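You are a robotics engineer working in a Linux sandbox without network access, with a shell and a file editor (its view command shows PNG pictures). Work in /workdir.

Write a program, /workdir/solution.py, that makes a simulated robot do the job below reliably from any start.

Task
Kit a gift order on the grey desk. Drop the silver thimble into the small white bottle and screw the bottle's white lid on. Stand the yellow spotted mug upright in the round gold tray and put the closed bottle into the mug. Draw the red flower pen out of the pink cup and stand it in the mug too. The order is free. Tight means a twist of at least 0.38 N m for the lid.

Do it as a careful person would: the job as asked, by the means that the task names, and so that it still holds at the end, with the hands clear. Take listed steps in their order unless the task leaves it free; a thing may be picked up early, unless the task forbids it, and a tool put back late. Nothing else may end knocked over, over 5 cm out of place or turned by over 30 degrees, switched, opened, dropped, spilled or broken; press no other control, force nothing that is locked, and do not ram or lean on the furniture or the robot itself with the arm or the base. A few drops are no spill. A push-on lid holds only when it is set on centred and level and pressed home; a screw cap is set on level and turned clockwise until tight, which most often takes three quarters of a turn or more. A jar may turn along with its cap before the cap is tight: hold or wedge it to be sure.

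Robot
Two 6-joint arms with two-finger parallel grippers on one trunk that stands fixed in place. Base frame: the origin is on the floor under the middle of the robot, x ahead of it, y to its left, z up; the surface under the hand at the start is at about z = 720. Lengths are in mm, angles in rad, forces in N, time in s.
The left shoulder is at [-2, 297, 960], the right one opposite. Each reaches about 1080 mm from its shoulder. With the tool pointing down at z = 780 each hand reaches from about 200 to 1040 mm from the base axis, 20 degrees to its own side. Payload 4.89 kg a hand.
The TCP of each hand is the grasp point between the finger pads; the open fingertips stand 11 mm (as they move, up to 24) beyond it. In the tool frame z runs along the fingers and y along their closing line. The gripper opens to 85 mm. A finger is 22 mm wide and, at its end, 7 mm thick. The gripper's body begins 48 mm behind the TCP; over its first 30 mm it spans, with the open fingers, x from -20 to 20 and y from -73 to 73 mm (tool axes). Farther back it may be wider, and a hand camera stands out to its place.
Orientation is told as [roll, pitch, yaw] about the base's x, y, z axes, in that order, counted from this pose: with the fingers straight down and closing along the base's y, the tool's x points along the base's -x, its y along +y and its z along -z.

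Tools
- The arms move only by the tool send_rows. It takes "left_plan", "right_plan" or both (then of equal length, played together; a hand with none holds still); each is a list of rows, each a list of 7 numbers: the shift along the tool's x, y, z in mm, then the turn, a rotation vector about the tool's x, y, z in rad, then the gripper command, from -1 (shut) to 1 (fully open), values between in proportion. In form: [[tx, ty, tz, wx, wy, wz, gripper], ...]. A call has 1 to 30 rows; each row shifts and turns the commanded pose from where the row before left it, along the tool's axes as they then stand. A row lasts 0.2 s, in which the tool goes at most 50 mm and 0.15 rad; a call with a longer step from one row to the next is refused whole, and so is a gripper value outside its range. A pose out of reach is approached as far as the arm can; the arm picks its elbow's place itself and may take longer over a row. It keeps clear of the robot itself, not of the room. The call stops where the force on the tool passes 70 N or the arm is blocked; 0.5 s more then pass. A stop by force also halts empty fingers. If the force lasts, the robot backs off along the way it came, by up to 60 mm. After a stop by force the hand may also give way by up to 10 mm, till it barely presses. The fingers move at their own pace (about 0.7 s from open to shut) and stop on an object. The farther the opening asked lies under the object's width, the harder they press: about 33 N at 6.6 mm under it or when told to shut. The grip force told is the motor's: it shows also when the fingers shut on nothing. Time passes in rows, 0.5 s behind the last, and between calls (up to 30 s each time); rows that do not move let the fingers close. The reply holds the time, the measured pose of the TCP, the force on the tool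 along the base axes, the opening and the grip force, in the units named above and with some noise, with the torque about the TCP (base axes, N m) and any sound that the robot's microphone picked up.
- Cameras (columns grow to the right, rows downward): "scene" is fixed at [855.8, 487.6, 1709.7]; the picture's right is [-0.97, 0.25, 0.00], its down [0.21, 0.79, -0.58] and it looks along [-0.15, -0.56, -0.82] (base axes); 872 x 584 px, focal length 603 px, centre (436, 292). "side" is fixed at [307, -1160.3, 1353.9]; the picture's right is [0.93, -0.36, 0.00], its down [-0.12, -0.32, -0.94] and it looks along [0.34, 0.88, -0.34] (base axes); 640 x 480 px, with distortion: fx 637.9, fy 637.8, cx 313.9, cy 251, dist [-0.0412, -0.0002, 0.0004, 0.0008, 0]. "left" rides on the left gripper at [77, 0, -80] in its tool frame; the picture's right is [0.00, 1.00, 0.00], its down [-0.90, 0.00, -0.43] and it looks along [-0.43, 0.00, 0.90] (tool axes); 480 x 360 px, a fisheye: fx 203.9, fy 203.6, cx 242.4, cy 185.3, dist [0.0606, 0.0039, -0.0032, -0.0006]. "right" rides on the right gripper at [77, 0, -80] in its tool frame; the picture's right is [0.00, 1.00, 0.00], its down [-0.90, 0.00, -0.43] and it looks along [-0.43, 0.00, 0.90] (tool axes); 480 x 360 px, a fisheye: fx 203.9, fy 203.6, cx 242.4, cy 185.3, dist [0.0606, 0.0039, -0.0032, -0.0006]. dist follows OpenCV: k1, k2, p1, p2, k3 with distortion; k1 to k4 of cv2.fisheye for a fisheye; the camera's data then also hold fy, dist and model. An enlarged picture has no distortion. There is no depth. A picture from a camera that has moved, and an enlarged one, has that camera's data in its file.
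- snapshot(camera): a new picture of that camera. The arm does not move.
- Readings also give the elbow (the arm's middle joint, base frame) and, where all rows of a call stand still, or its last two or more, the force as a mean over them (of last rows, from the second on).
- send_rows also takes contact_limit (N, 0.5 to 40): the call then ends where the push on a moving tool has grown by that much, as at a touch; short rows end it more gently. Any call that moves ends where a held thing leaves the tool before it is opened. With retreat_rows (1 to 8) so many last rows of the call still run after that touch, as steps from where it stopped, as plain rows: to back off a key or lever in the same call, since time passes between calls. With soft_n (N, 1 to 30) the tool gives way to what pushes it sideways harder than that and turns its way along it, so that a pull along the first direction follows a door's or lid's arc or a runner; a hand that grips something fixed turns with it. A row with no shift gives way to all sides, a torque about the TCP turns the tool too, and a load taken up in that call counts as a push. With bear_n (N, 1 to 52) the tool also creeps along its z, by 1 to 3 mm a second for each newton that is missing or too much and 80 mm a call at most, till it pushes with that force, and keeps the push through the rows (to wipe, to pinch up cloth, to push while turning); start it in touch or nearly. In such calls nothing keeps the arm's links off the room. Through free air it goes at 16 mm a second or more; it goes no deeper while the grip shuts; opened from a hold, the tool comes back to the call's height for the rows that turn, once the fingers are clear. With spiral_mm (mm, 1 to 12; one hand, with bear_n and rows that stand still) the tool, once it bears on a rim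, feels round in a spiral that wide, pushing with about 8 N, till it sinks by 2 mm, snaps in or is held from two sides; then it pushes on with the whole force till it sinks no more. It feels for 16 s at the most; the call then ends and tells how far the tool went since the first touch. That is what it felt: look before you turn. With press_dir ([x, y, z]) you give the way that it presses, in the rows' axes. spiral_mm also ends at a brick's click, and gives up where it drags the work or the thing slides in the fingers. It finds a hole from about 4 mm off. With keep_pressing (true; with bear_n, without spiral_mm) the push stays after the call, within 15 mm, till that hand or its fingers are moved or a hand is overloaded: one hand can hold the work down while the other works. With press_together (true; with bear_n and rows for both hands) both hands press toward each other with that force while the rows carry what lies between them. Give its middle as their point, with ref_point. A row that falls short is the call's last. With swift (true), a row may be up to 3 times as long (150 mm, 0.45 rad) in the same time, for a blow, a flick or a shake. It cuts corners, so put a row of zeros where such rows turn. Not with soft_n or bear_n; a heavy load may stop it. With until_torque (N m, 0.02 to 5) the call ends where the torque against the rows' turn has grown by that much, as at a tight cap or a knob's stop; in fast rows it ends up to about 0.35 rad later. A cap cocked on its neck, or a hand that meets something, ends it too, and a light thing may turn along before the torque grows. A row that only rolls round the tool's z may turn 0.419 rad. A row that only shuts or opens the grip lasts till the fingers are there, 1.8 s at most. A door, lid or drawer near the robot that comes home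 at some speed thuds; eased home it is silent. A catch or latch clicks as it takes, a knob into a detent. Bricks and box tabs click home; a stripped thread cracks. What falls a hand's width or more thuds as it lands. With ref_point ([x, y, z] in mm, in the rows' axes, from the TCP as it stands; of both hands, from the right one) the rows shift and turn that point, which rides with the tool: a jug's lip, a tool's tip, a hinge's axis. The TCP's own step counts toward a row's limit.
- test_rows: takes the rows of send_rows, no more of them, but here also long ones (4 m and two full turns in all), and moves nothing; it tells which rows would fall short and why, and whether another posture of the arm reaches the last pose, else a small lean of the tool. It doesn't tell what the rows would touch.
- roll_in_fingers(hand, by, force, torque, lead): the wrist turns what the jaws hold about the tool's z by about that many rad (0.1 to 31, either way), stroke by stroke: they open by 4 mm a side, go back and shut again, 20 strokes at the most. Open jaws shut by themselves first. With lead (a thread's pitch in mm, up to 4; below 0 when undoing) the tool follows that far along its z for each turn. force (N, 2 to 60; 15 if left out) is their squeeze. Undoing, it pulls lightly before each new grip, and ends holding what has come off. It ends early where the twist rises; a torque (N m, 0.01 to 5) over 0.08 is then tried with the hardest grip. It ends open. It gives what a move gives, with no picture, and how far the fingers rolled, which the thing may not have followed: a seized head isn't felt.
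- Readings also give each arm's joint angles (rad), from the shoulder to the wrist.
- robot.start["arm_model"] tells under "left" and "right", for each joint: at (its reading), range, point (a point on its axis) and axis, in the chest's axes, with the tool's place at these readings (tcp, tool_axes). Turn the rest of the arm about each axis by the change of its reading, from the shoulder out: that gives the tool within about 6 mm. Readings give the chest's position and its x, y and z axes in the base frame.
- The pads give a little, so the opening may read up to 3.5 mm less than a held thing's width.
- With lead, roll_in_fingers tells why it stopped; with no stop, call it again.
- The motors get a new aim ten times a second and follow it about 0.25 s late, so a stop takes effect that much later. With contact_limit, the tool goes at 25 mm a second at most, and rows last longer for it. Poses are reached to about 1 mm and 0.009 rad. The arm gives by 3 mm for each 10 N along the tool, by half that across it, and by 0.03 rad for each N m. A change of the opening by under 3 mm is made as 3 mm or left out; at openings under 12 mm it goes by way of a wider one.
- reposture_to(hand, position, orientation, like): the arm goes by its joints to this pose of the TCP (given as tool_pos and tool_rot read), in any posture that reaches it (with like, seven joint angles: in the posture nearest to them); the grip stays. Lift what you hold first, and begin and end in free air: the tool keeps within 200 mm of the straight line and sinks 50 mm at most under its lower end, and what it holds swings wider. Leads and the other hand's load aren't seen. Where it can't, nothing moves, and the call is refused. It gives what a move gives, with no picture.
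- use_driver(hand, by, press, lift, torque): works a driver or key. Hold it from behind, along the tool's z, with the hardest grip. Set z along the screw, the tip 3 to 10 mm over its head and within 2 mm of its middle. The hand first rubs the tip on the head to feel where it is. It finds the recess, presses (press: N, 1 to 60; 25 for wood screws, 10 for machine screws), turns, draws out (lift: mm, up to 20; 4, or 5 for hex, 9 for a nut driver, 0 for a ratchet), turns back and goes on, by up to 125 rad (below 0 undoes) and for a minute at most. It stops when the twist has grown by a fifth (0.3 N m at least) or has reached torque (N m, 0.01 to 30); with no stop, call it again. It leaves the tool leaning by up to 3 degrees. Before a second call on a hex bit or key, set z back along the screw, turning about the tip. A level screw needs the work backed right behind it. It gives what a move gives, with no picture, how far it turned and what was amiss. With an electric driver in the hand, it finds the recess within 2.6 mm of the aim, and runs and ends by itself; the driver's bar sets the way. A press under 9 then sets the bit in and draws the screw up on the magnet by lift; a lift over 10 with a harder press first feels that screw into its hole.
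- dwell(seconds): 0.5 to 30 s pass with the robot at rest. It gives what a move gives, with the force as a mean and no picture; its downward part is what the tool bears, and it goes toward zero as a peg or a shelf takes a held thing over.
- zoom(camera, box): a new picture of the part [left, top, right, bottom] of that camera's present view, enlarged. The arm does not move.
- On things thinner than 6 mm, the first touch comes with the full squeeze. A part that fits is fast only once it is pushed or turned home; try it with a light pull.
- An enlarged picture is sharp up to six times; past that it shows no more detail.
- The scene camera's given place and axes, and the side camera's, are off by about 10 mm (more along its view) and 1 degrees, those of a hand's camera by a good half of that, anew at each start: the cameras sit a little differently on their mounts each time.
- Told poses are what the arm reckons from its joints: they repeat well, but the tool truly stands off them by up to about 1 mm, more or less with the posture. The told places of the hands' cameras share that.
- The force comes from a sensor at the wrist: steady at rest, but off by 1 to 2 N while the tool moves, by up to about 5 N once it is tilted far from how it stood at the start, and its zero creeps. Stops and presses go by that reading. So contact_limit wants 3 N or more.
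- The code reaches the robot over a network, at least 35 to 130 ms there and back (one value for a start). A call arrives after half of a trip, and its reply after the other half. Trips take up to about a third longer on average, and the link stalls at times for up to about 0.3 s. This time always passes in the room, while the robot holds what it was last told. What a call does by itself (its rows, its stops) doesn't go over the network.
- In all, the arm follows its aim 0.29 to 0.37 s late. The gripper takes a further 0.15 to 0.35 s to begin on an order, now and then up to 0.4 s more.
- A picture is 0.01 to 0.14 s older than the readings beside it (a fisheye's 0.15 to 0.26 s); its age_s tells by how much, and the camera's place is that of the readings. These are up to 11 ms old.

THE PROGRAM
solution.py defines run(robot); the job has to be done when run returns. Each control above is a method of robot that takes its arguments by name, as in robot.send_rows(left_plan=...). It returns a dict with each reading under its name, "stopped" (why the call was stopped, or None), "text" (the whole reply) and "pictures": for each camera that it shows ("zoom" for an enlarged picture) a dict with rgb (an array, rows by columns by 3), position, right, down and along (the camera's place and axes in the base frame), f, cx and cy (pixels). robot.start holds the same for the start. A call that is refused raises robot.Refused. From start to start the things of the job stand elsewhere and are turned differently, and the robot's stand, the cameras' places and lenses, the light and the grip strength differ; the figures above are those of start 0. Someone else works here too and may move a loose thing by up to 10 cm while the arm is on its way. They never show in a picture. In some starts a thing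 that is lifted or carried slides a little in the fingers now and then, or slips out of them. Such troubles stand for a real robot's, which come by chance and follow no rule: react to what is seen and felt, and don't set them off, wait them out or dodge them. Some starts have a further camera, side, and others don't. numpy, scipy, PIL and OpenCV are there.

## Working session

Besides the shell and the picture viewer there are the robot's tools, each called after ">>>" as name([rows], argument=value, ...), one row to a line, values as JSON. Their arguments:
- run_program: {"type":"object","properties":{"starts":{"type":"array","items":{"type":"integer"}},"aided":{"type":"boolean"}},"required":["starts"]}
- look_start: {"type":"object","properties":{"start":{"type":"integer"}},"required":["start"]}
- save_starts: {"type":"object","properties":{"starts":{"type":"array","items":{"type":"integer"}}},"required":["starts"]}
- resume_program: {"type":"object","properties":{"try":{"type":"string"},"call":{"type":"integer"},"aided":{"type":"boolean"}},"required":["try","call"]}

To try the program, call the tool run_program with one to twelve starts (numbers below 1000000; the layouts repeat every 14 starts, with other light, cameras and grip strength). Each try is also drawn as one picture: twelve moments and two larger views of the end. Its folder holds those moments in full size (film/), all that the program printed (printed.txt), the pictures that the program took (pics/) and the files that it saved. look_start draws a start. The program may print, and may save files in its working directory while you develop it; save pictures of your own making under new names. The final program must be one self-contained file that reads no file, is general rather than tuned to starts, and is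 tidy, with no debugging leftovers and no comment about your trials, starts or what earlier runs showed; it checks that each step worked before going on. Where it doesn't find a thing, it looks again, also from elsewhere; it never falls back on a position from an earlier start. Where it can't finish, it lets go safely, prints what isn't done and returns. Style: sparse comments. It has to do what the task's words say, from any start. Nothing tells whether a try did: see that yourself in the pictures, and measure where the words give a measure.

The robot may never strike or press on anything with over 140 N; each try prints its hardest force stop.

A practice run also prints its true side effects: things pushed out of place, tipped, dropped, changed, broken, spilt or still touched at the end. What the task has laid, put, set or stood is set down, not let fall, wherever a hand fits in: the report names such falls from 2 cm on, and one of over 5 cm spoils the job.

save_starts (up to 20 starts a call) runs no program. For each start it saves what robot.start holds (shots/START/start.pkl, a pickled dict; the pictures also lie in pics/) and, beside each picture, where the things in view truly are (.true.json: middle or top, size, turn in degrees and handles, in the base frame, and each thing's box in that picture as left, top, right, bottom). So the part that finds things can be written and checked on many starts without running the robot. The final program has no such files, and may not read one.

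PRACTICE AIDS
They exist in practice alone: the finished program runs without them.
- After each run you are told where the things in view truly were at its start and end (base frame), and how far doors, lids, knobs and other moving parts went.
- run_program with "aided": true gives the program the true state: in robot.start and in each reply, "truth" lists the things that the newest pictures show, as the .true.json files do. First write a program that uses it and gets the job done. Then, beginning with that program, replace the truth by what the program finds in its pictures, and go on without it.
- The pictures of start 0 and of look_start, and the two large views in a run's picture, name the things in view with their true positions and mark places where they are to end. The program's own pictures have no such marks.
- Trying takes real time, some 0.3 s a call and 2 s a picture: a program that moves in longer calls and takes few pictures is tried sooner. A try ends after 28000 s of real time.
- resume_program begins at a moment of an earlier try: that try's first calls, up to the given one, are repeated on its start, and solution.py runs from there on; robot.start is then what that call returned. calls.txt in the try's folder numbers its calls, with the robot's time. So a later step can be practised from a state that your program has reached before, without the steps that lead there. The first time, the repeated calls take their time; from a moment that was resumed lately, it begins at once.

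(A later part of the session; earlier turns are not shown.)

```bash
cd /workdir/dev; cat p1.py
```

```text
"""Kit a gift order: thimble into the bottle, lid on, bottle and pen into the mug, mug into the tray.

The right hand does the fine work on the desk's extension, where both arms reach. The left hand
holds the bottle for screwing and carries the filled mug to the tray.
"""
from contextlib import suppress
from functools import partial
from itertools import product
from typing import NamedTuple

import cv2
import numpy as np
from scipy.ndimage import map_coordinates
from scipy.optimize import least_squares
from scipy.spatial.transform import Rotation

UP = np.array([0.0, 0.0, 1.0])
FLAT = 1 - UP
GROUND = np.eye(3)[:2]
TOOL_DOWN = np.diag([-1.0, 1.0, -1.0])
STILL = (0.0,) * 6
RNG = np.random.default_rng(0)

DESK_Z = 740.0
DESK_WIDTH = 257.0
PEN_RADIUS = 3.7


class Shape(NamedTuple):
    rings: tuple  # (radius, height) of the circles that make its outline
    tone: str  # the tone in which it stands out from the desk
    contrast: float
    top: tuple = ()  # an edge on its top: radius, and 1 if it is lighter inside or else -1
    base: float = DESK_Z
    lying: float = None  # if it lies on its side, the heading from its foot to its top

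    @property
    def radius(self):
        return max(self.rings)[0]

    @property
    def height(self):
        return self.rings[-1][1]

    def profile(self, count):
        """Points and outward normals round its outline as it lies, from the point under its middle."""
        side = np.array(self.rings)[:, ::-1] - [self.height / 2, 0]
        corners = np.r_[side, side[::-1] * [1, -1], side[:1]]
        lengths = np.r_[0, np.cumsum(norm(np.diff(corners, axis=0)))]
        marks = np.array([np.interp(np.linspace(0, lengths[-1], count + 1), lengths, part) for part in corners.T]).T
        along, across = (marks[1:] + marks[:-1]).T / 2
        arch = np.sqrt(np.maximum(np.interp(along, *side.T) ** 2 - across ** 2, 0))
        frame = level([self.lying, self.lying + np.pi / 2])
        points = np.c_[along, across] @ frame + (self.radius + arch[:, None]) * UP
        return points, unit(np.cross(UP, np.diff(marks, axis=0) @ frame))


SHAPES = {
    "thimble": Shape(((9.4, 1), (7.1, 18), (3.7, 22)), "warm", 0.05),
    "lid": Shape(((18.75, 0), (18.75, 14)), "light", 0.2, top=(18.75, 1)),
    "bottle": Shape(((21, 3), (21, 51), (15.2, 70)), "light", 0.18, top=(13.4, -1)),
    "closed bottle": Shape(((18, 0), (21, 3), (21, 51), (15.2, 56), (15.2, 59), (18.75, 60), (18.75, 73.5)),
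                           "light", 0.18, top=(18.75, 1)),
    "mug": Shape(((37.3, 0), (42, 110)), "warm", 0.5),
    "cup": Shape(((35.4, 0), (40, 110)), "pink", 0.2),
    "tray": Shape(((59, 0), (68.5, 18)), "warm", 0.4, base=DESK_Z + 2),
    "memo pad": Shape(((45, 22), (45, 24)), "warm", 0.5),
}


class Trouble(Exception):
    """A step went wrong in a way that another try may mend."""


class Lost(Trouble):
    """A thing is neither in the hand nor standing where it was looked for."""

    def __init__(self, text, name, place):
        super().__init__(text)
        self.name, self.place = name, at_height(place, DESK_Z)


class Crowded(Trouble):
    """There is no room for a hand at a thing."""

    def __init__(self, side, name):
        super().__init__(f"no room for the {side} hand at the {name}")
        self.name = name


class Halt(Exception):
    """An arm was stopped or fell short, so the move is not to be tried again."""


# ---------------------------------------------------------------- geometry

def norm(v):
    return np.linalg.norm(v, axis=-1)


def unit(v):
    return v / norm(v)[..., None]


def level(heading):
    heading = np.asarray(heading, float)
    return np.stack([np.cos(heading), np.sin(heading), 0 * heading], -1)


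def heading_of(v):
    return np.arctan2(v[1], v[0])


def around(count):
    return level(np.arange(count) * 2 * np.pi / count)


def square(reach, step):
    return step * np.array(list(product(np.arange(-(reach // step), reach // step + 1), repeat=2)))


def at_height(point, z):
    return np.r_[point[:2], z, point[3:]]


def axes_of(pose):
    """Tool axes of a pose, which is a position, a tilt from straight down about x and y, and a heading."""
    turn = Rotation.from_rotvec(pose[..., 3:] * UP) * Rotation.from_rotvec(pose[..., 3:] * FLAT)
    return turn.as_matrix() @ TOOL_DOWN


def pose_of(position, axes):
    turn = Rotation.from_matrix(axes @ TOOL_DOWN)
    z, w = turn.as_quat()[2:]
    heading = 2 * np.arctan2(z * np.copysign(1, w), abs(w))
    return np.r_[position, (Rotation.from_rotvec(-heading * UP) * turn).as_rotvec()[:2], heading]


def pose_at(position, heading=0.0, lean=0.0):
    return np.r_[position, 0, -lean, heading]


def shifted(pose, by):
    return pose + np.r_[by, 0, 0, 0]


def backed(pose, by):
    return shifted(pose, -by * axes_of(pose)[:, 2])


def between(start, goal, pace, turn):
    steps = max(norm(goal[:3] - start[:3]) / pace, abs(goal[3:] - start[3:]).sum() / turn, 1)
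    return np.linspace(start, goal, int(np.ceil(steps)) + 1)


# ---------------------------------------------------------------- seeing

class Camera:
    """A hand's camera; `fix` is a shift and a turn that correct its told place and axes."""

    def __init__(self, data, fix):
        self.data = data
        axes = np.array([data["right"], data["down"], data["along"]], float).T
        self.eye = np.array(data["position"], float) + axes @ fix[:3]
        self.axes = axes @ Rotation.from_rotvec(fix[3:]).as_matrix()

    def pixels(self, points):
        data = self.data
        x, y, z = np.moveaxis((points - self.eye) @ self.axes, -1, 0)
        if data.get("model") == "fisheye":
            off = np.hypot(x, y) + 1e-9
            angle = np.arctan2(off, z)
            scale = angle * np.polyval([*data["dist"][::-1], 1], angle ** 2) / off
        else:
            scale = 1 / np.maximum(z, 1e-6)
        return data["cx"] + data["f"] * x * scale, data["cy"] + data.get("fy", data["f"]) * y * scale


class View(Camera):
    """A picture, read in log tones so that contrasts do not depend on light or colour cast."""

    def __init__(self, picture, fix):
        super().__init__(picture, fix)
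        smooth = cv2.GaussianBlur(picture["rgb"].astype(np.float32), (0, 0), 0.7)
        warm = np.log(smooth + 8) @ np.float32([0.5, 0.5, -1])
        clipped = np.clip((smooth - 235) / 20, 0, 1) ** 2  # such highlights are brighter than they read
        r, g, b = np.log(smooth + 8 + 60 * clipped).transpose(2, 0, 1)
        red = r - np.maximum(g, b)
        self.tones = dict(light=(r + g + b) / 3, warm=warm, red=red, pink=red - np.maximum(0, warm - 0.3))
        self.washed_out = clipped.min(2).mean() > 0.05

    def tone(self, name, points):
        u, v = self.pixels(points)
        return map_coordinates(self.tones[name], [v, u], order=1, cval=np.nan)

    def fall(self, name, points, across):
        """By how much a tone falls across these points; 0 outside the picture."""
        return np.nan_to_num(self.tone(name, points - across) - self.tone(name, points + across))

    def edges(self, shape, feet, count, margin):
        """The fall of tone, in units of its contrast, round a thing's outline and its top's edge."""
        if shape.lying is not None:
            lines = [shape.profile(count)]
        else:
            radius, height = np.array(shape.rings, float).T
            normals, offset = around(count), feet - self.eye
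            spread = ((offset @ normals.T)[..., None] + radius) / np.maximum(-offset[..., 2, None, None] - height, 1)
            ring = spread.argmax(-1)[..., None]
            lines = [(radius[ring] * normals + height[ring] * UP, normals)]
            if shape.top:
                lines.append((shape.top[0] * normals + shape.height * UP, shape.top[1] * normals))
        falls = np.array([self.fall(shape.tone, feet[..., None, :] + points, margin * outward)
                          for points, outward in lines]) / shape.contrast
        return falls * (falls < 9)

    def match(self, shape, feet, margin):
        """How well a shape matches at each of these feet, from -1 to 1."""
        return np.clip(self.edges(shape, feet, 20, margin), -1, 1).max(0).mean(-1)

    def fit(self, shape, foot, free_height=False):
        """Snap a shape to the edges near it; gives its foot and the share of its outline that is seen."""
        slack = max(0.5 + shape.radius / 50, 1.2 * norm(foot - self.eye) / self.data["f"])
        ray = (foot + shape.height * UP - self.eye) / shape.radius * free_height
        for margin in np.geomspace(2 + shape.radius / 12, slack, 10):
            noise = RNG.normal(0, margin / 2, (120, 3))
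            feet = foot + noise * FLAT + noise[:, 2:] * ray / 2
            score = sum(np.tanh(self.edges(shape, feet, 48, m) / 2).sum((0, 2)) for m in (margin, margin / 2))
            foot = feet[np.argsort(-score)[:10]].mean(0)
        return foot, np.mean(self.edges(shape, foot, 72, slack).max(0) > 0.5)

    def candidates(self, shape, near, reach, free_height=False, plane=GROUND, allowed=None):
        """The best few fits of a shape at allowed places within reach of a point, best first."""
        margin = 2.5 + shape.radius / 12
        feet = near + square(reach, margin) @ plane
        score, fits = self.match(shape, feet, margin), []
        if allowed:
            score[~allowed(feet)] = -1
        while len(fits) < 4 and score.max() > 0.3:
            best = feet[score.argmax()]
            foot, seen = self.fit(shape, best, free_height)
            fits.append((foot, seen * (abs(foot[2] - near[2]) < 28)))
            score[norm(feet - best) < 3 * margin] = -1
        return sorted(fits, key=lambda fit: -fit[1])

    def fallen(self, shape, spots):
        """The best fit of a shape on its side with its middle over one of these spots: place, score and heading."""
        def fit(heading):
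            lying = shape._replace(lying=heading)
            return *self.fit(lying, spots[self.match(lying, spots, 4).argmax()]), heading

        def best(headings):
            return max(map(fit, headings), key=lambda found: found[1])

        rough = best(np.radians(np.arange(0, 360, 12)))[2]
        return best(rough + np.radians([end + turn for end in (0, 180) for turn in range(-8, 9, 2)]))

    def filled(self, foot):
        """Whether something shows against the plain inside of the open bottle, seen from above."""
        grid = square(11, 1.5)
        mouth = foot + SHAPES["bottle"].height * UP + grid[norm(grid) < 11.5] @ GROUND
        low, high = np.percentile(self.tone("light", mouth) + 10 * self.tone("warm", mouth), [15, 88])
        note("filled", high - low)  # DEV
        return high - low > 1.15

    def hollow(self, foot):
        """Whether there is a dark hollow where the top of a lid standing here would be."""
        top, normals = foot + SHAPES["lid"].height * UP, around(24)
        note("hollow", np.median(self.fall("light", top + 14 * normals, -3.3 * normals)))  # DEV
        return np.median(self.fall("light", top + 14 * normals, -3.3 * normals)) > 0.12

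    def handle(self, foot):
        """The heading of a mug's handle, if it shows."""
        def warmth(headings):
            arc = [foot + radius * level(headings) + z * UP for radius, z in ((62, 90), (69, 72), (69, 55))]
            return self.tone("warm", np.array(arc))

        headings = np.radians(np.arange(0, 360, 2))
        ridge = warmth(headings) - np.maximum(warmth(headings - 0.2), warmth(headings + 0.2))
        score = np.nan_to_num(np.clip(ridge, 0, 1)).mean(0)
        score += (np.roll(score, 1) + np.roll(score, -1)) / 2
        return headings[score.argmax()] if score.max() > 0.5 else None

    def desk(self, near):
        """The near corner and the heading of the desk's extension, by its edges against the carpet."""
        edges = ([(0, v, -1, 0) for v in np.linspace(15, DESK_WIDTH - 15, 12)]
                 + [(u, 0, 0, -1) for u in np.linspace(15, 125, 9)]
                 + [(u, DESK_WIDTH, 0, 1) for u in np.linspace(10, 60, 4)])
        edges, corner, heading, score = np.array(edges), near, -np.pi / 4, 0
        for reach, margin, turn in ((180, 8, 0.25), (12, 2.5, 0.05)):
            corners, fits = corner + square(reach, margin) @ GROUND, []
            for angle in heading + np.linspace(-turn, turn, 11):
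                frame = level([angle, angle + np.pi / 2])
                fall = -self.fall("red", corners[:, None] + edges[:, :2] @ frame, margin * edges[:, 2:] @ frame)
                scores = np.tanh(fall / 0.6).mean(1)
                fits.append((scores.max(), corners[scores.argmax()], angle))
            score, corner, heading = max(fits, key=lambda fit: fit[0])
        return corner, heading, score

    def streak(self, points, axis, margin):
        """How much redder than both its sides a pen's shaft through these points would be."""
        side = unit(np.cross(points - self.eye, axis))
        inner, outer = max(PEN_RADIUS - margin, 0), PEN_RADIUS + margin
        one, other = (np.tanh(self.fall("red", points + way * (outer + inner) / 2, way * (outer - inner) / 2) / 0.8)
                      for way in (side, -side))
        return (2 * np.minimum(one, other) + one + other) / 4

    def pen_tip(self, near, axis, score):
        """Where a shaft that shows with this score ends."""
        points = near + np.arange(-40, 90)[:, None] * axis
        return points[np.cumsum(score / 2 - self.streak(points, axis, 2.5)).argmax()]


def fit_pen(views, line, ranges, stations):
    """The pen's tip, axis and score. `line` turns lengths from these ranges into the tip and a higher point."""
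    def scores(guesses, margin):
        tips, tops = line(*guesses.T[..., None])
        axes = unit(tops - tips)[:, None]
        return np.mean([view.streak(tips[:, None] + stations[:, None] * axes, axes, margin) for view in views], (0, 2))

    guesses = np.array(list(product(*ranges)), float)
    for margin in np.geomspace(4, 1.3, 20):
        best = guesses[np.argsort(-scores(guesses, margin))[:12]]
        guesses = RNG.normal(np.repeat(best, 40, 0), margin / 3)
    tip, top = line(*best.mean(0))
    return tip, unit(top - tip), scores(best, 2.5).mean()


def fit_lying_pen(view, near, reach):
    """The tip, axis and score of the pen where it lies on the desk within reach of a point."""
    def line(x, y, arc):
        middle, axis = near + x * level(0) + y * level(np.pi / 2) + 8 * UP, level(np.squeeze(arc) / 70)
        return middle - 75 * axis, middle

    span = range(-reach, reach + 1, 6)
    tip, axis, score = fit_pen([view], line, (span, span, range(0, 220, 5)), np.linspace(8, 142, 12))
    along = np.arange(-50, 200)
    points, side = tip + along[:, None] * axis, np.cross(UP, axis)
    bulge = np.min([np.maximum(*(view.fall(tone, points + 13 * way, 7 * way) for tone in ("light", "red")))
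                    for way in (side, -side)], 0)
    flower = along[np.convolve(np.clip(bulge, 0, 0.3), np.ones(31), "same").argmax()]
    note("flower", flower)  # DEV
    tip, axis = tip + flower * axis, axis * np.sign(flower - 75.5)
    tip = tip - 170 * axis
    return view.pen_tip(tip, axis, score), axis, score


def solve_camera(sightings, height):
    """The camera fix under which these (view, point) sightings agree, the point seen, and the worst misfit."""
    def misfit(x):
        errors = [x[:3] / 8, x[3:6] / 0.015]
        for view, point in sightings:
            seen = (point - view.eye) @ view.axes
            error = Rotation.from_rotvec(-x[3:6]).apply((np.r_[x[6:], height] - view.eye) @ view.axes - x[:3]) - seen
            depth = error @ unit(seen)
            errors += [(error - depth * unit(seen)) / 0.3, [depth / 2.5]]
        return np.concatenate(errors)

    solved = least_squares(misfit, np.r_[np.zeros(6), sightings[0][1][:2]], x_scale="jac")
    return solved.x[:6], np.r_[solved.x[6:], height], abs(solved.fun[6:]).max()
```

```bash
cd /workdir/dev; cat p2.py
```

```text
# ---------------------------------------------------------------- moving

class Load(NamedTuple):
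    name: str
    foot: np.ndarray  # in the tool's frame
    width: float


class Hand:
    def __init__(self, robot, side, readings):
        self.robot, self.side, self.readings = robot, side, readings
        self.base = np.array(robot.start["arm_model"][side]["point"][0]) + readings["chest position"]
        self.command = float(np.clip(self.width / 42.5 - 1, -1, 1))
        self.load = None
        self.fix, self.calibrated = np.zeros(6), False
        self.lens = robot.start["pictures"][side]
        axes = axes_of(self.pose)
        self.mount = {key: np.array(self.lens[key]) @ axes for key in ("right", "down", "along")}
        self.mount_point = (self.lens["position"] - self.pose[:3]) @ axes

    def reading(self, name):
        return np.array(self.readings[f"{self.side}_{name}"], float)

    @property
    def pose(self):
        turn = Rotation.from_euler("xyz", self.reading("tool_rot"))
        return pose_of(self.reading("tool_pos"), turn.as_matrix() @ TOOL_DOWN)

    @property
    def width(self):
        return float(self.reading("grip_width"))

    @property
    def twist(self):
        return self.reading("ft_torque")[2]

    def held_foot(self, pose):
        return pose[..., :3] + axes_of(pose) @ self.load.foot

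    def bringing(self, foot, pose):
        """The pose, turned like the given one, that has the held thing's foot at a point."""
        return shifted(pose, foot - self.held_foot(pose))

    def play(self, rows, **limits):
        """Send rows; gives whether one of the limits ended them."""
        plan = [[*map(float, row), self.command] for row in rows]
        reply = self.robot.send_rows(**{f"{self.side}_plan": plan}, **limits)
        self.readings.update(reply)
        why = reply["stopped"] or ""
        if why: note("stop", self.side, why[:90], self.pose, self.width)  # DEV
        if self.load and ("left the tool" in why or self.width < 0.6 * self.load.width):
            name, place, self.load = self.load.name, self.held_foot(self.pose), None
            raise Lost(f"the {name} slipped out of the {self.side} hand", name, place)
        if why and "asked" not in why and "spiral_mm" not in limits:
            raise Halt(f"the {self.side} hand {why}")
        return bool(why)

    def move(self, goal, pace=40, turn=0.14, **limits):
        """Go straight to a pose and settle there; gives whether one of the limits ended the move."""
        for _ in range(3):
            path = between(self.pose, goal, pace, turn)
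            axes = axes_of(path)
            rows = [np.r_[step @ before, Rotation.from_matrix(before.T @ after).as_rotvec()]
                    for step, before, after in zip(np.diff(path[:, :3], axis=0), axes, axes[1:])] + [STILL] * 2
            for first in range(0, len(rows), 30):
                if self.play(rows[first:first + 30], **limits):
                    return True
            if norm((goal - self.pose)[:3]) < 0.7 and norm((goal - self.pose)[3:]) < 0.012:
                break
        if norm((goal - self.pose)[:3]) > 4:
            raise Halt(f"the {self.side} hand does not reach {goal[:3].round()}")
        return False

    def feel(self, goal, limit=5):
        return self.move(goal, pace=4, contact_limit=limit)

    def rise(self, by, **limits):
        return self.move(shifted(self.pose, by * UP), pace=20, **limits)

    def grip(self, opening):
        self.load, self.command = None, opening / 42.5 - 1
        self.play([STILL])

    def take(self, name, foot, width):
        """Shut the fingers on a thing of about that width."""
        opening = self.width
        self.grip(0)
        note("take", name, self.width, self.reading("gripper_force"))  # DEV
        if abs(self.width - width) > 4:
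            self.grip(min(opening, 85))
            raise Trouble(f"the {self.side} hand missed the {name}")
        self.load = Load(name, (foot - self.pose[:3]) @ axes_of(self.pose), self.width)

    def station(self, point, distance, heading=0.0, lean=0.0):
        """The pose from which the camera sees a point at that distance, looking along the fingers."""
        pose = pose_at(point, heading, lean)
        return self.in_reach(shifted(pose, -axes_of(pose) @ (self.mount_point + distance * UP)))

    def in_reach(self, pose):
        while norm(self.wrist_joints(pose)[0] - self.base) > 795:
            pose = shifted(pose, 5 * unit(self.base - pose[:3]) * FLAT)
        return pose

    def snapshot(self):
        return View(self.robot.snapshot(camera=self.side)["pictures"][self.side], self.fix)

    def look(self, point, radius):
        """An enlarged picture of what lies within a radius of a point."""
        axes = axes_of(self.pose)
        told = {key: axes @ axis for key, axis in self.mount.items()}
        camera = Camera({**self.lens, **told, "position": self.pose[:3] + axes @ self.mount_point}, self.fix)
        middle = np.array(camera.pixels(point))
        half = max(25, self.lens["f"] * np.arctan(radius / norm(point - camera.eye)))
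        size = self.lens["rgb"].shape[1::-1]
        low, high = np.clip(middle - half, 0, size), np.clip(middle + half, 0, size)
        if min(high - low) < 20:
            return self.snapshot()
        reply = self.robot.zoom(camera=self.side, box=[int(edge) for edge in (*low, *high)])
        return View(reply["pictures"]["zoom"], self.fix)

    def looks(self, point, radius):
        """An enlarged picture and, if that is washed out, wider ones, for which the camera exposes anew."""
        view = self.look(point, radius)
        yield view
        if view.washed_out:
            yield self.look(point, 2.5 * radius)
            yield self.snapshot()

    def wrist_joints(self, poses):
        """The middles of the inner wrist joint and of the forearm's end."""
        along = axes_of(poses)[..., 2]
        wrist = poses[..., :3] - 242 * along
        sideways = unit(np.cross(UP, wrist - self.base))
        wrist -= 100 * unit(np.cross(along, sideways))
        return wrist, wrist + 127 * np.sign(self.base[1]) * sideways

    def gaps(self, poses, opening, points):
        """For each pose, the least gap between points and the hand, its wrist and its load."""
        half = opening / 2
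        boxes = np.array([[(-11, half, 5), (11, half + 9, 24)],  # fingertips; y counts to either side
                          [(-11, half, -20), (11, half + 14, 5)],
                          [(-19, 0, -50), (19, half + 31, -22)],
                          [(-20, 0, -100), (20, 73, -48)],
                          [(-54, 0, -290), (50, 50, -85)],
                          [(40, 0, -116), (98, 13, -84)]])
        axes = axes_of(poses)
        local = (points - poses[:, None, :3]) @ axes
        local[..., 1] = abs(local[..., 1])
        gaps = []
        for low, high in boxes:
            out = np.maximum(low - local, local - high)
            gaps.append(norm(np.maximum(out, 0)) + np.minimum(out.max(-1), 0))
        gaps += [norm(points - joint[:, None]) - 65 for joint in self.wrist_joints(poses)]
        if self.load:
            offset = points - self.held_foot(poses)[:, None]
            radius = SHAPES[self.load.name].radius if self.load.name in SHAPES else PEN_RADIUS
            gaps.append(np.maximum(norm(offset[..., :2]) - radius, -2 * offset[..., 2]))
        return np.min(gaps, (0, 2))
```

```bash
cd /workdir/dev; cat p3.py
```

```text
# ---------------------------------------------------------------- the job

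class Pen(NamedTuple):
    vessel: str
    tip: np.ndarray  # from the vessel's foot
    axis: np.ndarray


class Grasp(NamedTuple):
    height: float  # of the TCP over the thing's foot
    opening: float
    width: float


GRASPS = {
    "thimble": Grasp(30, 42, 16.5),
    "lid": Grasp(26, 58, 37.2),
    "bottle": Grasp(56, 60, 39),
    "closed bottle": Grasp(86, 58, 37.4),
    "mug": Grasp(108, 26, 6),
}
PARK = {"left": pose_at([420, 330, 1060]), "right": pose_at([470, -390, 1060])}
# Camera stations to search from: x, y, heading, lean.
STATIONS = {
    "right": ((620, -170, 0, 0), (830, -310, 0, 0.3), (730, -70, 0, 0), (570, -230, 0.5, 0), (800, -420, -0.4, 0.3)),
    "left": ((880, 70, -0.3, 0.45), (780, -40, -0.5, 0.3), (880, 200, 0, 0.45), (640, -100, -0.5, 0)),
}
# Preferred places on the extension: along it from its free end, and across it from its near edge.
BOTTLE_SPOT, LID_SPOT, MUG_SPOT, TIPPING_SPOT = (135, 70), (190, 205), (110, 198), (90, 110)
PEN_GRASP, PEN_DEPTH, PEN_LEAN = 127.5, 14, np.radians(75)
TIGHT, TIGHT_ENOUGH = 0.47, 0.41  # the twist aimed at, and the least that will do if the fingers slip
SEAT = 62.5  # the height of the lid's rim over the bottle's foot when it is set on
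TRIES = 7


def pen_pinch(point, axis, approach, lean):
    """The pose that pinches the pen's shaft at a point, coming from one side and leaning toward its tip."""
    across = unit(np.cross(axis, approach))
    along = np.sin(lean) * np.cross(across, axis) - np.cos(lean) * axis
    return pose_of(point - PEN_DEPTH * along, np.c_[np.cross(across, along), across, along])


class Job:
    def __init__(self, robot):
        readings = dict(robot.start)
        self.left, self.right = Hand(robot, "left", readings), Hand(robot, "right", readings)
        self.feet = {}
        self.handle = self.pen = self.corner = self.heading = self.mug_home = None
        self.turned = 0.0  # how far the lid is screwed on
        self.roomy_side = None  # of the mug, once the bottle stands in it

    # ------------------------------------------------------------ what is where

    def on_desk(self, u, v):
        return self.corner + u * level(self.heading) + v * level(self.heading + np.pi / 2)

    def desk_place(self, points):
        return np.moveaxis((points - self.corner) @ level([self.heading, self.heading + np.pi / 2]).T, -1, 0)

    def on_extension(self, points):
        u, v = self.desk_place(points)
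        return (0 < u) & (u < 500) & (0 < v) & (v < DESK_WIDTH + 150 * (u < 340))

    def vacant(self, name, points):
        """Whether a thing could be at these points of the extension, where no other is known to be."""
        clear = [norm((points - foot)[..., :2]) > SHAPES[other].radius + 8 for other, foot in self.feet.items()
                 if other != name]
        return np.all([self.on_extension(points), *clear], 0)

    def obstacles(self, skip=()):
        parts = [np.zeros((1, 3))]
        for name, foot in self.feet.items():
            if name not in skip:
                shape = SHAPES[name]
                radii = (57, 49, 41) if name == "memo pad" else (shape.radius,)
                parts += [foot + radius * around(24) + z * UP
                          for radius, z in product(radii, np.arange(shape.height, 5, -25))]
        if self.handle is not None and "handle" not in skip:
            arc = ((50, 102), (62, 97), (74, 78), (74, 50), (58, 25))
            parts.append([self.feet["mug"] + radius * level(self.handle) + z * UP for radius, z in arc])
        if self.pen and self.pen.vessel in self.feet and "pen" not in skip:
            tip, axis = self.feet[self.pen.vessel] + self.pen.tip, self.pen.axis
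            for along, radius in ((115, 4), (128, 4), (141, 4), (158, 13), (175, 14), (194, 10)):
                parts.append(tip + along * axis + radius * around(6))
        return np.concatenate(parts)

    def sight(self, hand, name, near, reach=25, least=0.55):
        """Look closely for a thing that stands near a point; gives its foot or None."""
        shape = SHAPES[name]
        if name == "mug" and "tray" in self.feet and norm((near - self.feet["tray"])[:2]) < 60:
            shape = shape._replace(tone="light", contrast=0.25)  # yellow does not stand out against gold
        for view in hand.looks(near + shape.height / 2 * UP, np.hypot(shape.radius, shape.height / 3) + reach + 5):
            fits = view.candidates(shape, near, reach, free_height=not hand.calibrated)
            note("sight", hand.side, name, near, [(f - near, round(s, 2)) for f, s in fits[:2]], "WASHED" * int(view.washed_out))  # DEV
            if fits and fits[0][1] >= least:
                break
        else:
            return None
        foot = at_height(fits[0][0], near[2])
        check(name, foot)  # DEV
        if name == "mug" and (handle := view.handle(foot)) is not None:
            self.handle = handle
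            note("handle", np.degrees(handle))  # DEV
        return foot

    def lookouts(self, hand, names):
        """Poses to search from, each with the point to search around. A load stays low and level."""
        known = [at_height(self.feet[name], DESK_Z) for name in names if name in self.feet]
        if hand.load:
            shifts = ((0, 0, 0), (-60, -100, 20), (-60, 100, 20), (-140, 0, 40))
            return [(shifted(hand.pose, shift), middle) for middle in known for shift in shifts]
        stations = [(*middle[:2], 0, 0.3) for middle in known] + list(STATIONS[hand.side])
        return [(hand.station(np.array([x, y, DESK_Z]), 340, heading, lean), np.array([x, y, DESK_Z]))
                for x, y, heading, lean in stations]

    def spot(self, hand, view, name, middle):
        """Look closely at what may be a thing in a wide view; gives whether it was found."""
        shape = SHAPES[name]
        allowed = partial(self.vacant, name) if self.corner is not None and shape.radius < 25 else None
        fits = view.candidates(shape, at_height(middle, shape.base), 250, not hand.calibrated, allowed=allowed)
        note("search", name, [(f, round(s, 2)) for f, s in fits[:3]], "WASHED" * int(view.washed_out))  # DEV
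        for near in [at_height(foot, shape.base) for foot, seen in fits[:3] if seen > 0.45]:
            if (foot := self.sight(hand, name, near, 12, 0.6 if hand.load else 0.7)) is not None:
                self.feet[name] = foot
                return True
        return False

    def search(self, hand, *names):
        """Look for things from one station after another."""
        missing = names
        for pose, middle in self.lookouts(hand, names):
            self.travel(hand, pose)
            for view in hand.looks(middle, 250):
                missing = [name for name in missing if not self.spot(hand, view, name, middle)]
                if not missing:
                    return
        raise Lost(f"did not find the {missing[0]}", missing[0], self.feet.get(missing[0], middle))

    def confirm(self, hand, name, tolerance=6):
        """Measure a thing anew; gives whether it still is where it was."""
        known = self.feet[name]
        foot = self.sight(hand, name, known)
        if foot is None:
            note("LOST", name)  # DEV
            self.search(hand, name)
            return False
        self.feet[name] = foot
        return norm(foot - known) < tolerance

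    def calibrate(self, hand):
        """Find how a hand's camera truly sits, from several views of the lid."""
        shape, sightings = SHAPES["lid"], []
        hand.fix, hand.calibrated = np.zeros(6), False
        if "lid" not in self.feet:
            self.search(hand, "lid")
        foot, facing = self.feet["lid"], heading_of(self.feet["lid"] - hand.base)
        for ahead, aside, z, turn in ((0, 70, 990, 0), (-110, 0, 900, 0), (0, 0, 900, -1.5), (0, 0, 900, 1.5),
                                      (20, -70, 900, 0)):
            heading = facing + turn
            place = foot + ahead * level(heading) + aside * level(heading + np.pi / 2)
            self.travel(hand, hand.in_reach(pose_at(at_height(place, z), heading)))
            view = hand.look(foot + 10 * UP, 42)
            fits = view.candidates(shape, foot, 25, free_height=True)
            note("cal", [(f - foot, round(s, 2)) for f, s in fits[:1]])  # DEV
            if fits and fits[0][1] > 0.7:
                sightings.append((view, fits[0][0] + shape.height * UP))
        if len(sightings) >= 4:
            fix, top, misfit = solve_camera(sightings, DESK_Z + shape.height)
            note("fix", hand.side, fix[:3], np.degrees(fix[3:]), misfit); check("lid", top - shape.height * UP)  # DEV
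            if misfit < 5:
                hand.fix, hand.calibrated, self.feet["lid"] = fix, True, at_height(top, DESK_Z)
                return
        del self.feet["lid"]
        raise Trouble(f"the {hand.side} camera's views of the lid do not agree")

    def find_desk(self):
        """Find the edges of the desk's extension; gives the view that shows them."""
        for x, y, heading, lean in STATIONS["right"]:
            self.travel(self.right, self.right.station(np.array([x, y, DESK_Z]), 340, heading, lean))
            view = self.right.snapshot()
            corner, heading, score = view.desk(np.array([470, -120, DESK_Z]))
            note("desk", corner, np.degrees(heading), score)  # DEV
            if score > 0.33:
                self.corner, self.heading = corner, heading
                return view
        raise Trouble("did not find the desk's edges")

    def find_pad(self, view):
        spots = np.array([self.on_desk(u, v) for u in range(40, 480, 6) for v in range(30, 230, 6)])
        spots = spots[norm(spots - self.feet["mug"]) > 85]
        scores = view.match(SHAPES["memo pad"], spots, 12)
        note("pad", spots[scores.argmax()], scores.max())  # DEV
        if scores.max() > 0.6:
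            self.feet["memo pad"] = spots[scores > scores.max() - 0.05].mean(0)

    def find_pen(self, views, vessel):
        """Find the pen where it stands in the cup or the mug."""
        foot = self.feet[vessel]

        def line(low, high, radius):
            low, high = level(np.squeeze(low) / 28), level(np.squeeze(high) / 30)
            return foot + 28 * low + 5 * UP, foot + radius * high + 110 * UP

        ranges = range(0, 176, 6), range(0, 188, 3), (29, 33)
        tip, axis, score = fit_pen(views, line, ranges, np.linspace(50, 145, 20))
        note("pen", vessel, tip - foot, axis, score); check("pen", tip + 92 * axis)  # DEV
        if score < 0.25:
            raise Lost(f"did not find the pen in the {vessel}", "pen", foot)
        self.pen = Pen(vessel, tip - foot, axis)

    def view_vessel(self, vessel):
        """Views of the cup or the mug from above and from the side, once it stays put."""
        for _ in range(4):
            top, views = self.feet[vessel] + 100 * UP, []
            for heading, lean in ((-2.3, 0), (-1.2, 0.7)):
                self.travel(self.right, self.right.station(top, 235, heading, lean))
                views.append(self.right.look(top, 100))
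            if self.confirm(self.right, vessel):
                return views
        raise Trouble(f"the {vessel} does not stay put")

    def overlook(self, place, height, radius):
        """A view from straight above a place, with the fingers out of the way."""
        self.right.grip(85)
        self.travel(self.right, self.right.station(place, height, heading_of(place - self.right.base)))
        return self.right.look(place, radius)

    def thimble_is_in(self):
        hand = self.right
        for _ in range(3):
            mouth = self.feet["bottle"] + SHAPES["bottle"].height * UP
            self.travel(hand, hand.station(mouth, 170, heading_of(mouth - hand.base) + 1.5))
            if self.confirm(hand, "bottle"):
                break
        return hand.look(mouth, 30).filled(self.feet["bottle"])

    def gauge(self, hand, least=4.5):
        """Measure how the held thing sits in the fingers; gives whether it has slid by that much at least."""
        name, foot, axes = hand.load.name, hand.held_foot(hand.pose), axes_of(hand.pose)
        if name in ("thimble", "mug"):
            return False
        shape = SHAPES[name]
        view = hand.look(foot + 0.7 * shape.height * UP, shape.radius + 25)
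        fits = view.candidates(shape, foot, 12, free_height=True, plane=axes.T[::2])
        note("gauge", name, [((f - foot) @ axes, s) for f, s in fits[:2]]); check(name, foot)  # DEV
        fits = [(seen - 0.008 * norm(place - foot), place) for place, seen in fits if norm(place - foot) < 18]
        score, place = max(fits, key=lambda fit: fit[0], default=(0, foot))
        if score < 0.5 or norm(place - foot) < least:
            return False
        hand.load = hand.load._replace(foot=(place - hand.pose[:3]) @ axes * [1, 0, 1])
        note("SLID", name, (place - foot) @ axes, score); check(name, hand.held_foot(hand.pose))  # DEV
        return True

    def gauge_pen(self):
        """Measure with the left camera how the pen hangs from the right hand; gives its axis."""
        hand = self.right
        axes, tip = axes_of(hand.pose), hand.held_foot(hand.pose)
        pinch = hand.pose[:3] + PEN_DEPTH * axes[:, 2]
        ahead = unit(np.cross(axes[:, 1], UP))
        view = self.left.look((tip + pinch) / 2, 110)
        tip, axis, score = fit_pen([view], lambda low, high: (tip + low * ahead, pinch + high * ahead),
                                   (range(-90, 91, 3), range(-12, 13, 3)), np.linspace(15, 110, 14))
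        tip = view.pen_tip(tip, axis, score)
        note("gauge pen", tip - hand.held_foot(hand.pose), axis, score); check("pen", tip + 95.5 * axis)  # DEV
        if score < 0.3:
            raise Trouble("did not see the pen in the right hand")
        hand.load = hand.load._replace(foot=(tip - hand.pose[:3]) @ axes)
        return axis

    # ------------------------------------------------------------ getting about

    def travel(self, hand, goal, pace=40):
        """Go to a pose by the lowest and shortest way that keeps clear of things."""
        start, held = hand.pose, hand.load and hand.load.name
        skip = ("mug", "handle", "pen") if held == "mug" else (held,)
        points, middle, ways = self.obstacles(skip), (start + goal) / 2, []
        side = level(heading_of(goal - start) + np.pi / 2)
        for lift in (0, 25, 60, 120, 200):
            z = (max if hand.load else min)(start[2], goal[2]) + lift
            for detour in (0, 40, -40, 80, -80) if hand.load else (0,):
                corners = [at_height(pose, max(pose[2], z)) for pose in (start, shifted(middle, detour * side), goal)]
                poses = np.concatenate([between(a, b, 15, 0.15) for a, b in zip(corners, corners[1:])])
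                crowding = np.maximum(0, 14 - hand.gaps(poses, hand.width, points))
                ways.append(((crowding ** 2).sum() + lift + abs(detour) / 4, corners if detour else corners[::2]))
< truncated lines 286-607 >
...t(hand, self.pen_grasps(), 24, ("pen", "cup"))
        self.travel(hand, backed(pose, 70))
        view = hand.look(pose[:3], 60)
        if not self.confirm(hand, "cup"):
            raise Trouble("the cup was moved")
        self.find_pen([*views, view], "cup")
        pose = min(self.pen_grasps(), key=lambda other: norm((other - pose)[3:]))
        hand.move(backed(pose, 30), pace=15)
        if hand.feel(pose):
            raise Trouble("the right hand met something on its way to the pen")
        hand.take("pen", self.feet["cup"] + self.pen.tip, 8)
        axis, self.pen = self.pen.axis, None
        hand.move(shifted(hand.pose, 15 * UP + 20 * axis), pace=8)
        hand.move(shifted(hand.pose, 110 * axis), pace=15)

    def stand_pen(self):
        left, right = self.left, self.right
        if self.pen and self.pen.vessel == "mug":
            return
        if not right.load:
            self.draw_pen()
        heading = self.heading + np.pi / 4
        pose = pose_at(right.pose[:3], heading, PEN_LEAN)
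        # The pen goes in beside the bottle, already leaning the way it is to fall against the rim.
        sideways = np.cross(UP, self.roomy_side)
        slant = unit(UP + 0.19 * sideways)
        for _ in range(6):
            gap = self.feet["mug"] + 26 * self.roomy_side - 10 * sideways + 4 * UP
            self.travel(left, left.station(self.feet["mug"] + 150 * UP, 300, heading - 1.25, 0.9))
            self.travel(right, right.bringing(gap + 128 * slant, pose), pace=25)
            error = np.cross(self.gauge_pen(), slant)
            pose = pose_of(pose[:3], Rotation.from_rotvec(error).as_matrix() @ axes_of(pose))
            if self.confirm(left, "mug", 3) and norm(error) < 0.03:
                break
        else:
            raise Trouble("the pen does not line up with the mug")
        right.move(right.bringing(gap + 116 * slant - 8 * self.roomy_side, pose), pace=15)
        if not right.feel(right.bringing(gap + 90 * slant, pose), 3.5):
            right.feel(right.bringing(gap - 8 * slant, pose), 3.5)
        note("pen down", right.held_foot(right.pose) - gap)  # DEV
        if right.held_foot(right.pose)[2] > gap[2] + 12:
            raise Trouble("the pen met something in the mug")
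        self.check_target(left, "mug")
        right.grip(36)
        right.move(shifted(right.pose, -70 * level(heading)), pace=15)
        top = self.feet["mug"] + 130 * UP
        view = left.look(top, 80)
        self.pen = Pen("mug", gap - self.feet["mug"], unit(UP + 0.5 * sideways))
        self.park(left)
        self.travel(right, right.station(top, 235, heading))
        self.confirm(right, "mug")
        self.find_pen([view, right.look(top, 80)], "mug")

    def serve_mug(self):
        hand = self.left
        if not hand.load:
            self.park(self.right)
            self.search(hand, "tray")
            self.search(hand, "mug")
            self.pick(hand, "mug")
        self.bring_over(hand, "tray", hand.pose, 20)
        self.set_down(hand, self.feet["tray"][2] + 5)
        self.check_target(hand, "tray")
        hand.grip(GRASPS["mug"].opening)
        hand.move(backed(hand.pose, 90), pace=15)

    def check_order(self):
        hand = self.left
        self.confirm(hand, "mug")
        self.confirm(hand, "tray")
        self.park(hand)
        if norm((self.feet["mug"] - self.feet["tray"])[:2]) > 25:
            raise Halt("the mug does not stand in the tray")

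    # ------------------------------------------------------------ fallen things

    def hints(self, name, place):
        """Places that are worth a close look for a lost thing: around where it was last, then elsewhere."""
        shape = SHAPES[name]
        for middle in (place, *(self.on_desk(u, v) for u, v in ((120, 130), (330, 130), (180, 280)))):
            view, spots = self.overlook(middle, 330, 200), middle + square(160, 4) @ GROUND
            fits = view.candidates(shape, middle, 160, allowed=partial(self.vacant, name))[:2]
            spots = spots[self.vacant(name, spots)]
            if len(spots):
                fits.append(view.fallen(shape, spots)[:2])
            note("hints", name, fits)  # DEV
            yield from (foot for foot, seen in sorted(fits, key=lambda fit: -fit[1]) if seen > 0.4)
            if middle is place:
                yield place

    def locate(self, name, place):
        """Find a thing on the desk; gives its heading if it lies on its side."""
        shape = SHAPES[name]
        for near in self.hints(name, place):
            view = self.overlook(near, 200, 75)
            middle, lying, heading = view.fallen(shape, near + square(26, 2) @ GROUND)
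            foot, standing = (view.candidates(shape, near, 26) or [(near, 0)])[0]
            note("retrieve", name, middle, np.degrees(heading), lying, foot, standing); check(name, middle)  # DEV
            if max(lying, standing) > 0.7:
                self.feet[name] = foot if standing >= lying else middle
                return None if standing >= lying else heading
        raise Lost(f"did not find the {name}", name, place)

    def make_room(self, name, room):
        """Move the open bottle or else the mug away if it crowds a thing; gives whether one was moved."""
        for other in ("bottle", "mug"):
            if other in self.feet and 0 < norm(self.feet[other] - self.feet[name]) - SHAPES[other].radius < room:
                wish = BOTTLE_SPOT if other == "bottle" else self.desk_place(self.feet[other])
                self.shift(self.right, other, self.free_spot(wish, 125, (other, "handle")))
                return True
        return False

    def retrieve(self, name, place):
        """Find a lost thing again, and stand it up if it has fallen over."""
        if name == "thimble" and "bottle" in self.feet and self.thimble_is_in():
            self.feet.pop(name, None)
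            return
        if self.left.load:
            neck = self.feet["bottle"] + SEAT * UP
            if name == "lid" and not self.overlook(neck, 190, 50).hollow(neck):
                self.feet[name] = neck
                return
            self.release_bottle()
        heading = self.locate(name, place)
        for _ in range(2):
            if self.make_room(name, 32 if heading is None else 95):
                heading = self.locate(name, self.feet[name])
        if heading is not None:
            self.stand_up(name, heading)
        if name == "lid":
            self.turn_lid_up()
        elif name == "bottle" and "thimble" not in self.feet and not self.thimble_is_in():
            self.feet["thimble"] = place
            raise Lost("the thimble fell out of the bottle", "thimble", place)

    def turn_lid_up(self):
        hand, shape, ahead = self.right, SHAPES["lid"], level(self.heading)
        view = self.overlook(self.feet["lid"], 200, 50)
        self.confirm(hand, "lid")
        if view.hollow(self.feet["lid"]):
            self.shift(hand, "lid", self.free_spot(TIPPING_SPOT, 130, ("lid",)))
            foot = self.feet["lid"]
            hand.move(pose_at(foot + 45 * UP, self.heading))
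            self.tip("lid", foot + shape.radius * ahead, 1)
            self.tip("lid", foot + (shape.radius + shape.height) * ahead, 1)
            self.feet["lid"] = foot + (2 * shape.radius + shape.height) * ahead
            hand.move(backed(hand.pose, 70), pace=15)

    def stand_up(self, name, heading):
        """Take a thing that lies on its side to a free place and tip it onto its foot."""
        hand, shape, grasp, middle = self.right, SHAPES[name], GRASPS[name], self.feet[name]
        turn = (heading - self.heading + np.pi / 2) % (2 * np.pi) - np.pi / 2
        way = 1 if turn > np.pi / 2 else -1
        pose = pose_at(middle + (shape.radius + 17) * UP, self.heading + turn - np.pi * (way > 0))
        pose = self.roomiest(hand, [pose], grasp.opening, (name, "memo pad"))
        hand.grip(grasp.opening)
        self.travel(hand, shifted(pose, 60 * UP))
        if hand.feel(pose, 6):
            raise Trouble(f"the right hand met something on its way down to the {name}")
        hand.take(name, middle, grasp.width + 1)
        spot = self.free_spot(TIPPING_SPOT, 130, (name,))
        self.travel(hand, hand.bringing(spot + 12 * UP, pose_at(spot, self.heading)), pace=20)
        self.set_down(hand, DESK_Z)
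        ahead = way * level(self.heading)
        self.tip(name, spot + shape.height / 2 * ahead, way)
        self.feet[name] = spot + (shape.height / 2 + shape.radius) * ahead
        hand.move(backed(hand.pose, 70), pace=15)

    def tip(self, name, edge, way):
        """Tip a thing by a quarter turn over its lower edge, along the extension or against it."""
        hand, grasp = self.right, GRASPS[name]
        before, after = (pose_at(edge + 26.5 * (UP - side * level(self.heading)), self.heading, side * np.pi / 4)
                         for side in (way, -way))
        hand.grip(grasp.opening)
        hand.rise(12)
        hand.move(shifted(before, 12 * UP), pace=15)
        hand.feel(before)
        hand.take(name, edge, grasp.width + 1)
        hand.rise(25)
        hand.move(shifted(after, 25 * UP), pace=15)
        hand.feel(shifted(after, -4 * UP), 4)
        note("tipped", hand.pose - after)  # DEV
        hand.grip(grasp.opening)

    def locate_pen(self, place):
        """The tip and axis of the pen where it lies around a place."""
        hand, middle = self.right, place
        for height, reach, least in ((380, 204, 0.1), (280, 24, 0.3)):
            view = self.overlook(middle, height, reach + 110)
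            tip, axis, score = fit_lying_pen(view, middle, reach)
            middle = at_height(tip + 85 * axis, DESK_Z)
            note("lying pen", tip, axis, score); check("pen", tip + 95 * axis)  # DEV
            if score < least or not self.on_extension(tip + 130 * axis):
                raise Lost("did not find the pen within reach on the desk", "pen", place)
        # It may rest on something, so a view from aside tells how high its ends are.
        side, ends = np.cross(UP, axis), (tip, tip + 140 * axis)
        hand.move(shifted(hand.pose, 110 * side * np.sign(side @ (hand.base - middle))))

        def line(*rises):
            return [end + rise * unit(view.eye - end) for end, rise in zip(ends, rises)]

        tip, axis, score = fit_pen([hand.look(middle, 130)], line, [range(-6, 60, 3)] * 2, np.linspace(8, 135, 14))
        note("lying pen 3d", tip, axis, score); check("pen", tip + 95 * axis)  # DEV
        if score < 0.25:
            raise Lost("the views of the pen do not agree", "pen", place)
        return tip, axis

    def retrieve_pen(self, place):
        """Find the pen in the mug or the cup, or else take it up from the desk."""
        hand, self.pen = self.right, None
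        self.park(self.left)
        for vessel in ("mug", "cup"):
            if norm((place - self.feet[vessel])[:2]) < 130:
                with suppress(Lost):
                    return self.find_pen(self.view_vessel(vessel), vessel)
        tip, axis = self.locate_pen(place)
        pinch = tip + 130 * axis
        pinch, facing = at_height(pinch, max(pinch[2], DESK_Z + 13)), heading_of(pinch - hand.base)
        poses = [pen_pinch(pinch, axis, roll * np.cross(UP, axis) - UP, PEN_LEAN) for roll in (0, 0.35, -0.35)]
        for pose in poses:
            pose[5] = facing + np.clip((pose[5] - facing + np.pi) % (2 * np.pi) - np.pi, -2.9, 2.9)
        pose = self.roomiest(hand, poses, 24, ("pen", "memo pad"))
        hand.grip(24)
        self.travel(hand, backed(pose, 50))
        if hand.feel(pose):
            hand.rise(1.5)
        hand.take("pen", tip, 8)
        hand.rise(40)
        hand.move(hand.in_reach(shifted(hand.pose, 210 * UP)), pace=20)

    # ------------------------------------------------------------ trying

    def recover(self, trouble):
        """Draw the empty hands back from the things; make room at a crowded thing, or fetch back a lost one."""
        for hand in (self.right, self.left):
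            if hand.pose[2] < 900 and not hand.load:
                hand.move(backed(hand.pose, 50), pace=15)
        if not isinstance(trouble, (Lost, Crowded)) or self.right.load or self.corner is None:
            return
        if isinstance(trouble, Crowded):
            if self.left.load:
                self.release_bottle()
            if trouble.name in self.feet:
                self.make_room(trouble.name, 85)
        elif trouble.name == "pen":
            self.retrieve_pen(trouble.place)
        elif trouble.name == "mug":
            self.feet["mug"] = trouble.place
        elif trouble.name in GRASPS:
            self.retrieve(trouble.name, trouble.place)

    def attempt(self, step):
        trouble = None
        for _ in range(TRIES):
            try:
                note("STEP", step.__name__)  # DEV
                if trouble:
                    self.recover(trouble)
                return step()
            except Trouble as new:
                print(f"Trouble: {new}.")
                scene(self)  # DEV
                trouble = new
        raise Halt(str(trouble))

    def let_go(self):
        """Put down what the hands still hold and draw them clear."""
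        for hand in (self.right, self.left):
            with suppress(Trouble, Halt, hand.robot.Refused):
                if hand.load and hand.held_foot(hand.pose)[2] > DESK_Z + 8:
                    spot = self.free_spot(TIPPING_SPOT, 90, (hand.load.name,))
                    pose = pose_at(spot, self.heading, PEN_LEAN - np.pi / 2) if hand.load.name == "pen" else hand.pose
                    self.travel(hand, hand.bringing(spot + 125 * UP, pose), pace=20)
                    hand.feel(shifted(hand.pose, -140 * UP), 4)
                hand.grip(min(hand.width + 20, 85))
                if hand.pose[2] < 950:
                    hand.move(backed(hand.pose, 90), pace=15)


def run(robot):
    robot = spy(robot)  # DEV
    job = Job(robot)
    steps = [(job.survey, "find the things"),
             (job.drop_thimble, "drop the thimble into the bottle"),
             (job.seat_lid, "set the lid on the bottle"),
             (job.screw_lid, "screw the lid tight"),
             (job.stage_mug, "bring the mug within reach of both hands"),
             (job.stand_bottle, "put the bottle into the mug"),
             (job.stand_pen, "stand the pen in the mug"),
             (job.serve_mug, "stand the mug in the tray"),
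             (job.check_order, "check the finished order")]
    steps = resume(job, steps)  # DEV
    for done, (step, _) in enumerate(steps):
        try:
            save(job, step)  # DEV
            job.attempt(step)
        except (Halt, robot.Refused) as reason:
            job.let_go()
            print(f"Stopped: {reason}. Not done: {'; '.join(text for _, text in steps[done:])}.")
            finish(job)  # DEV
            return
    print("The gift order is kitted.")
    finish(job)  # DEV
```

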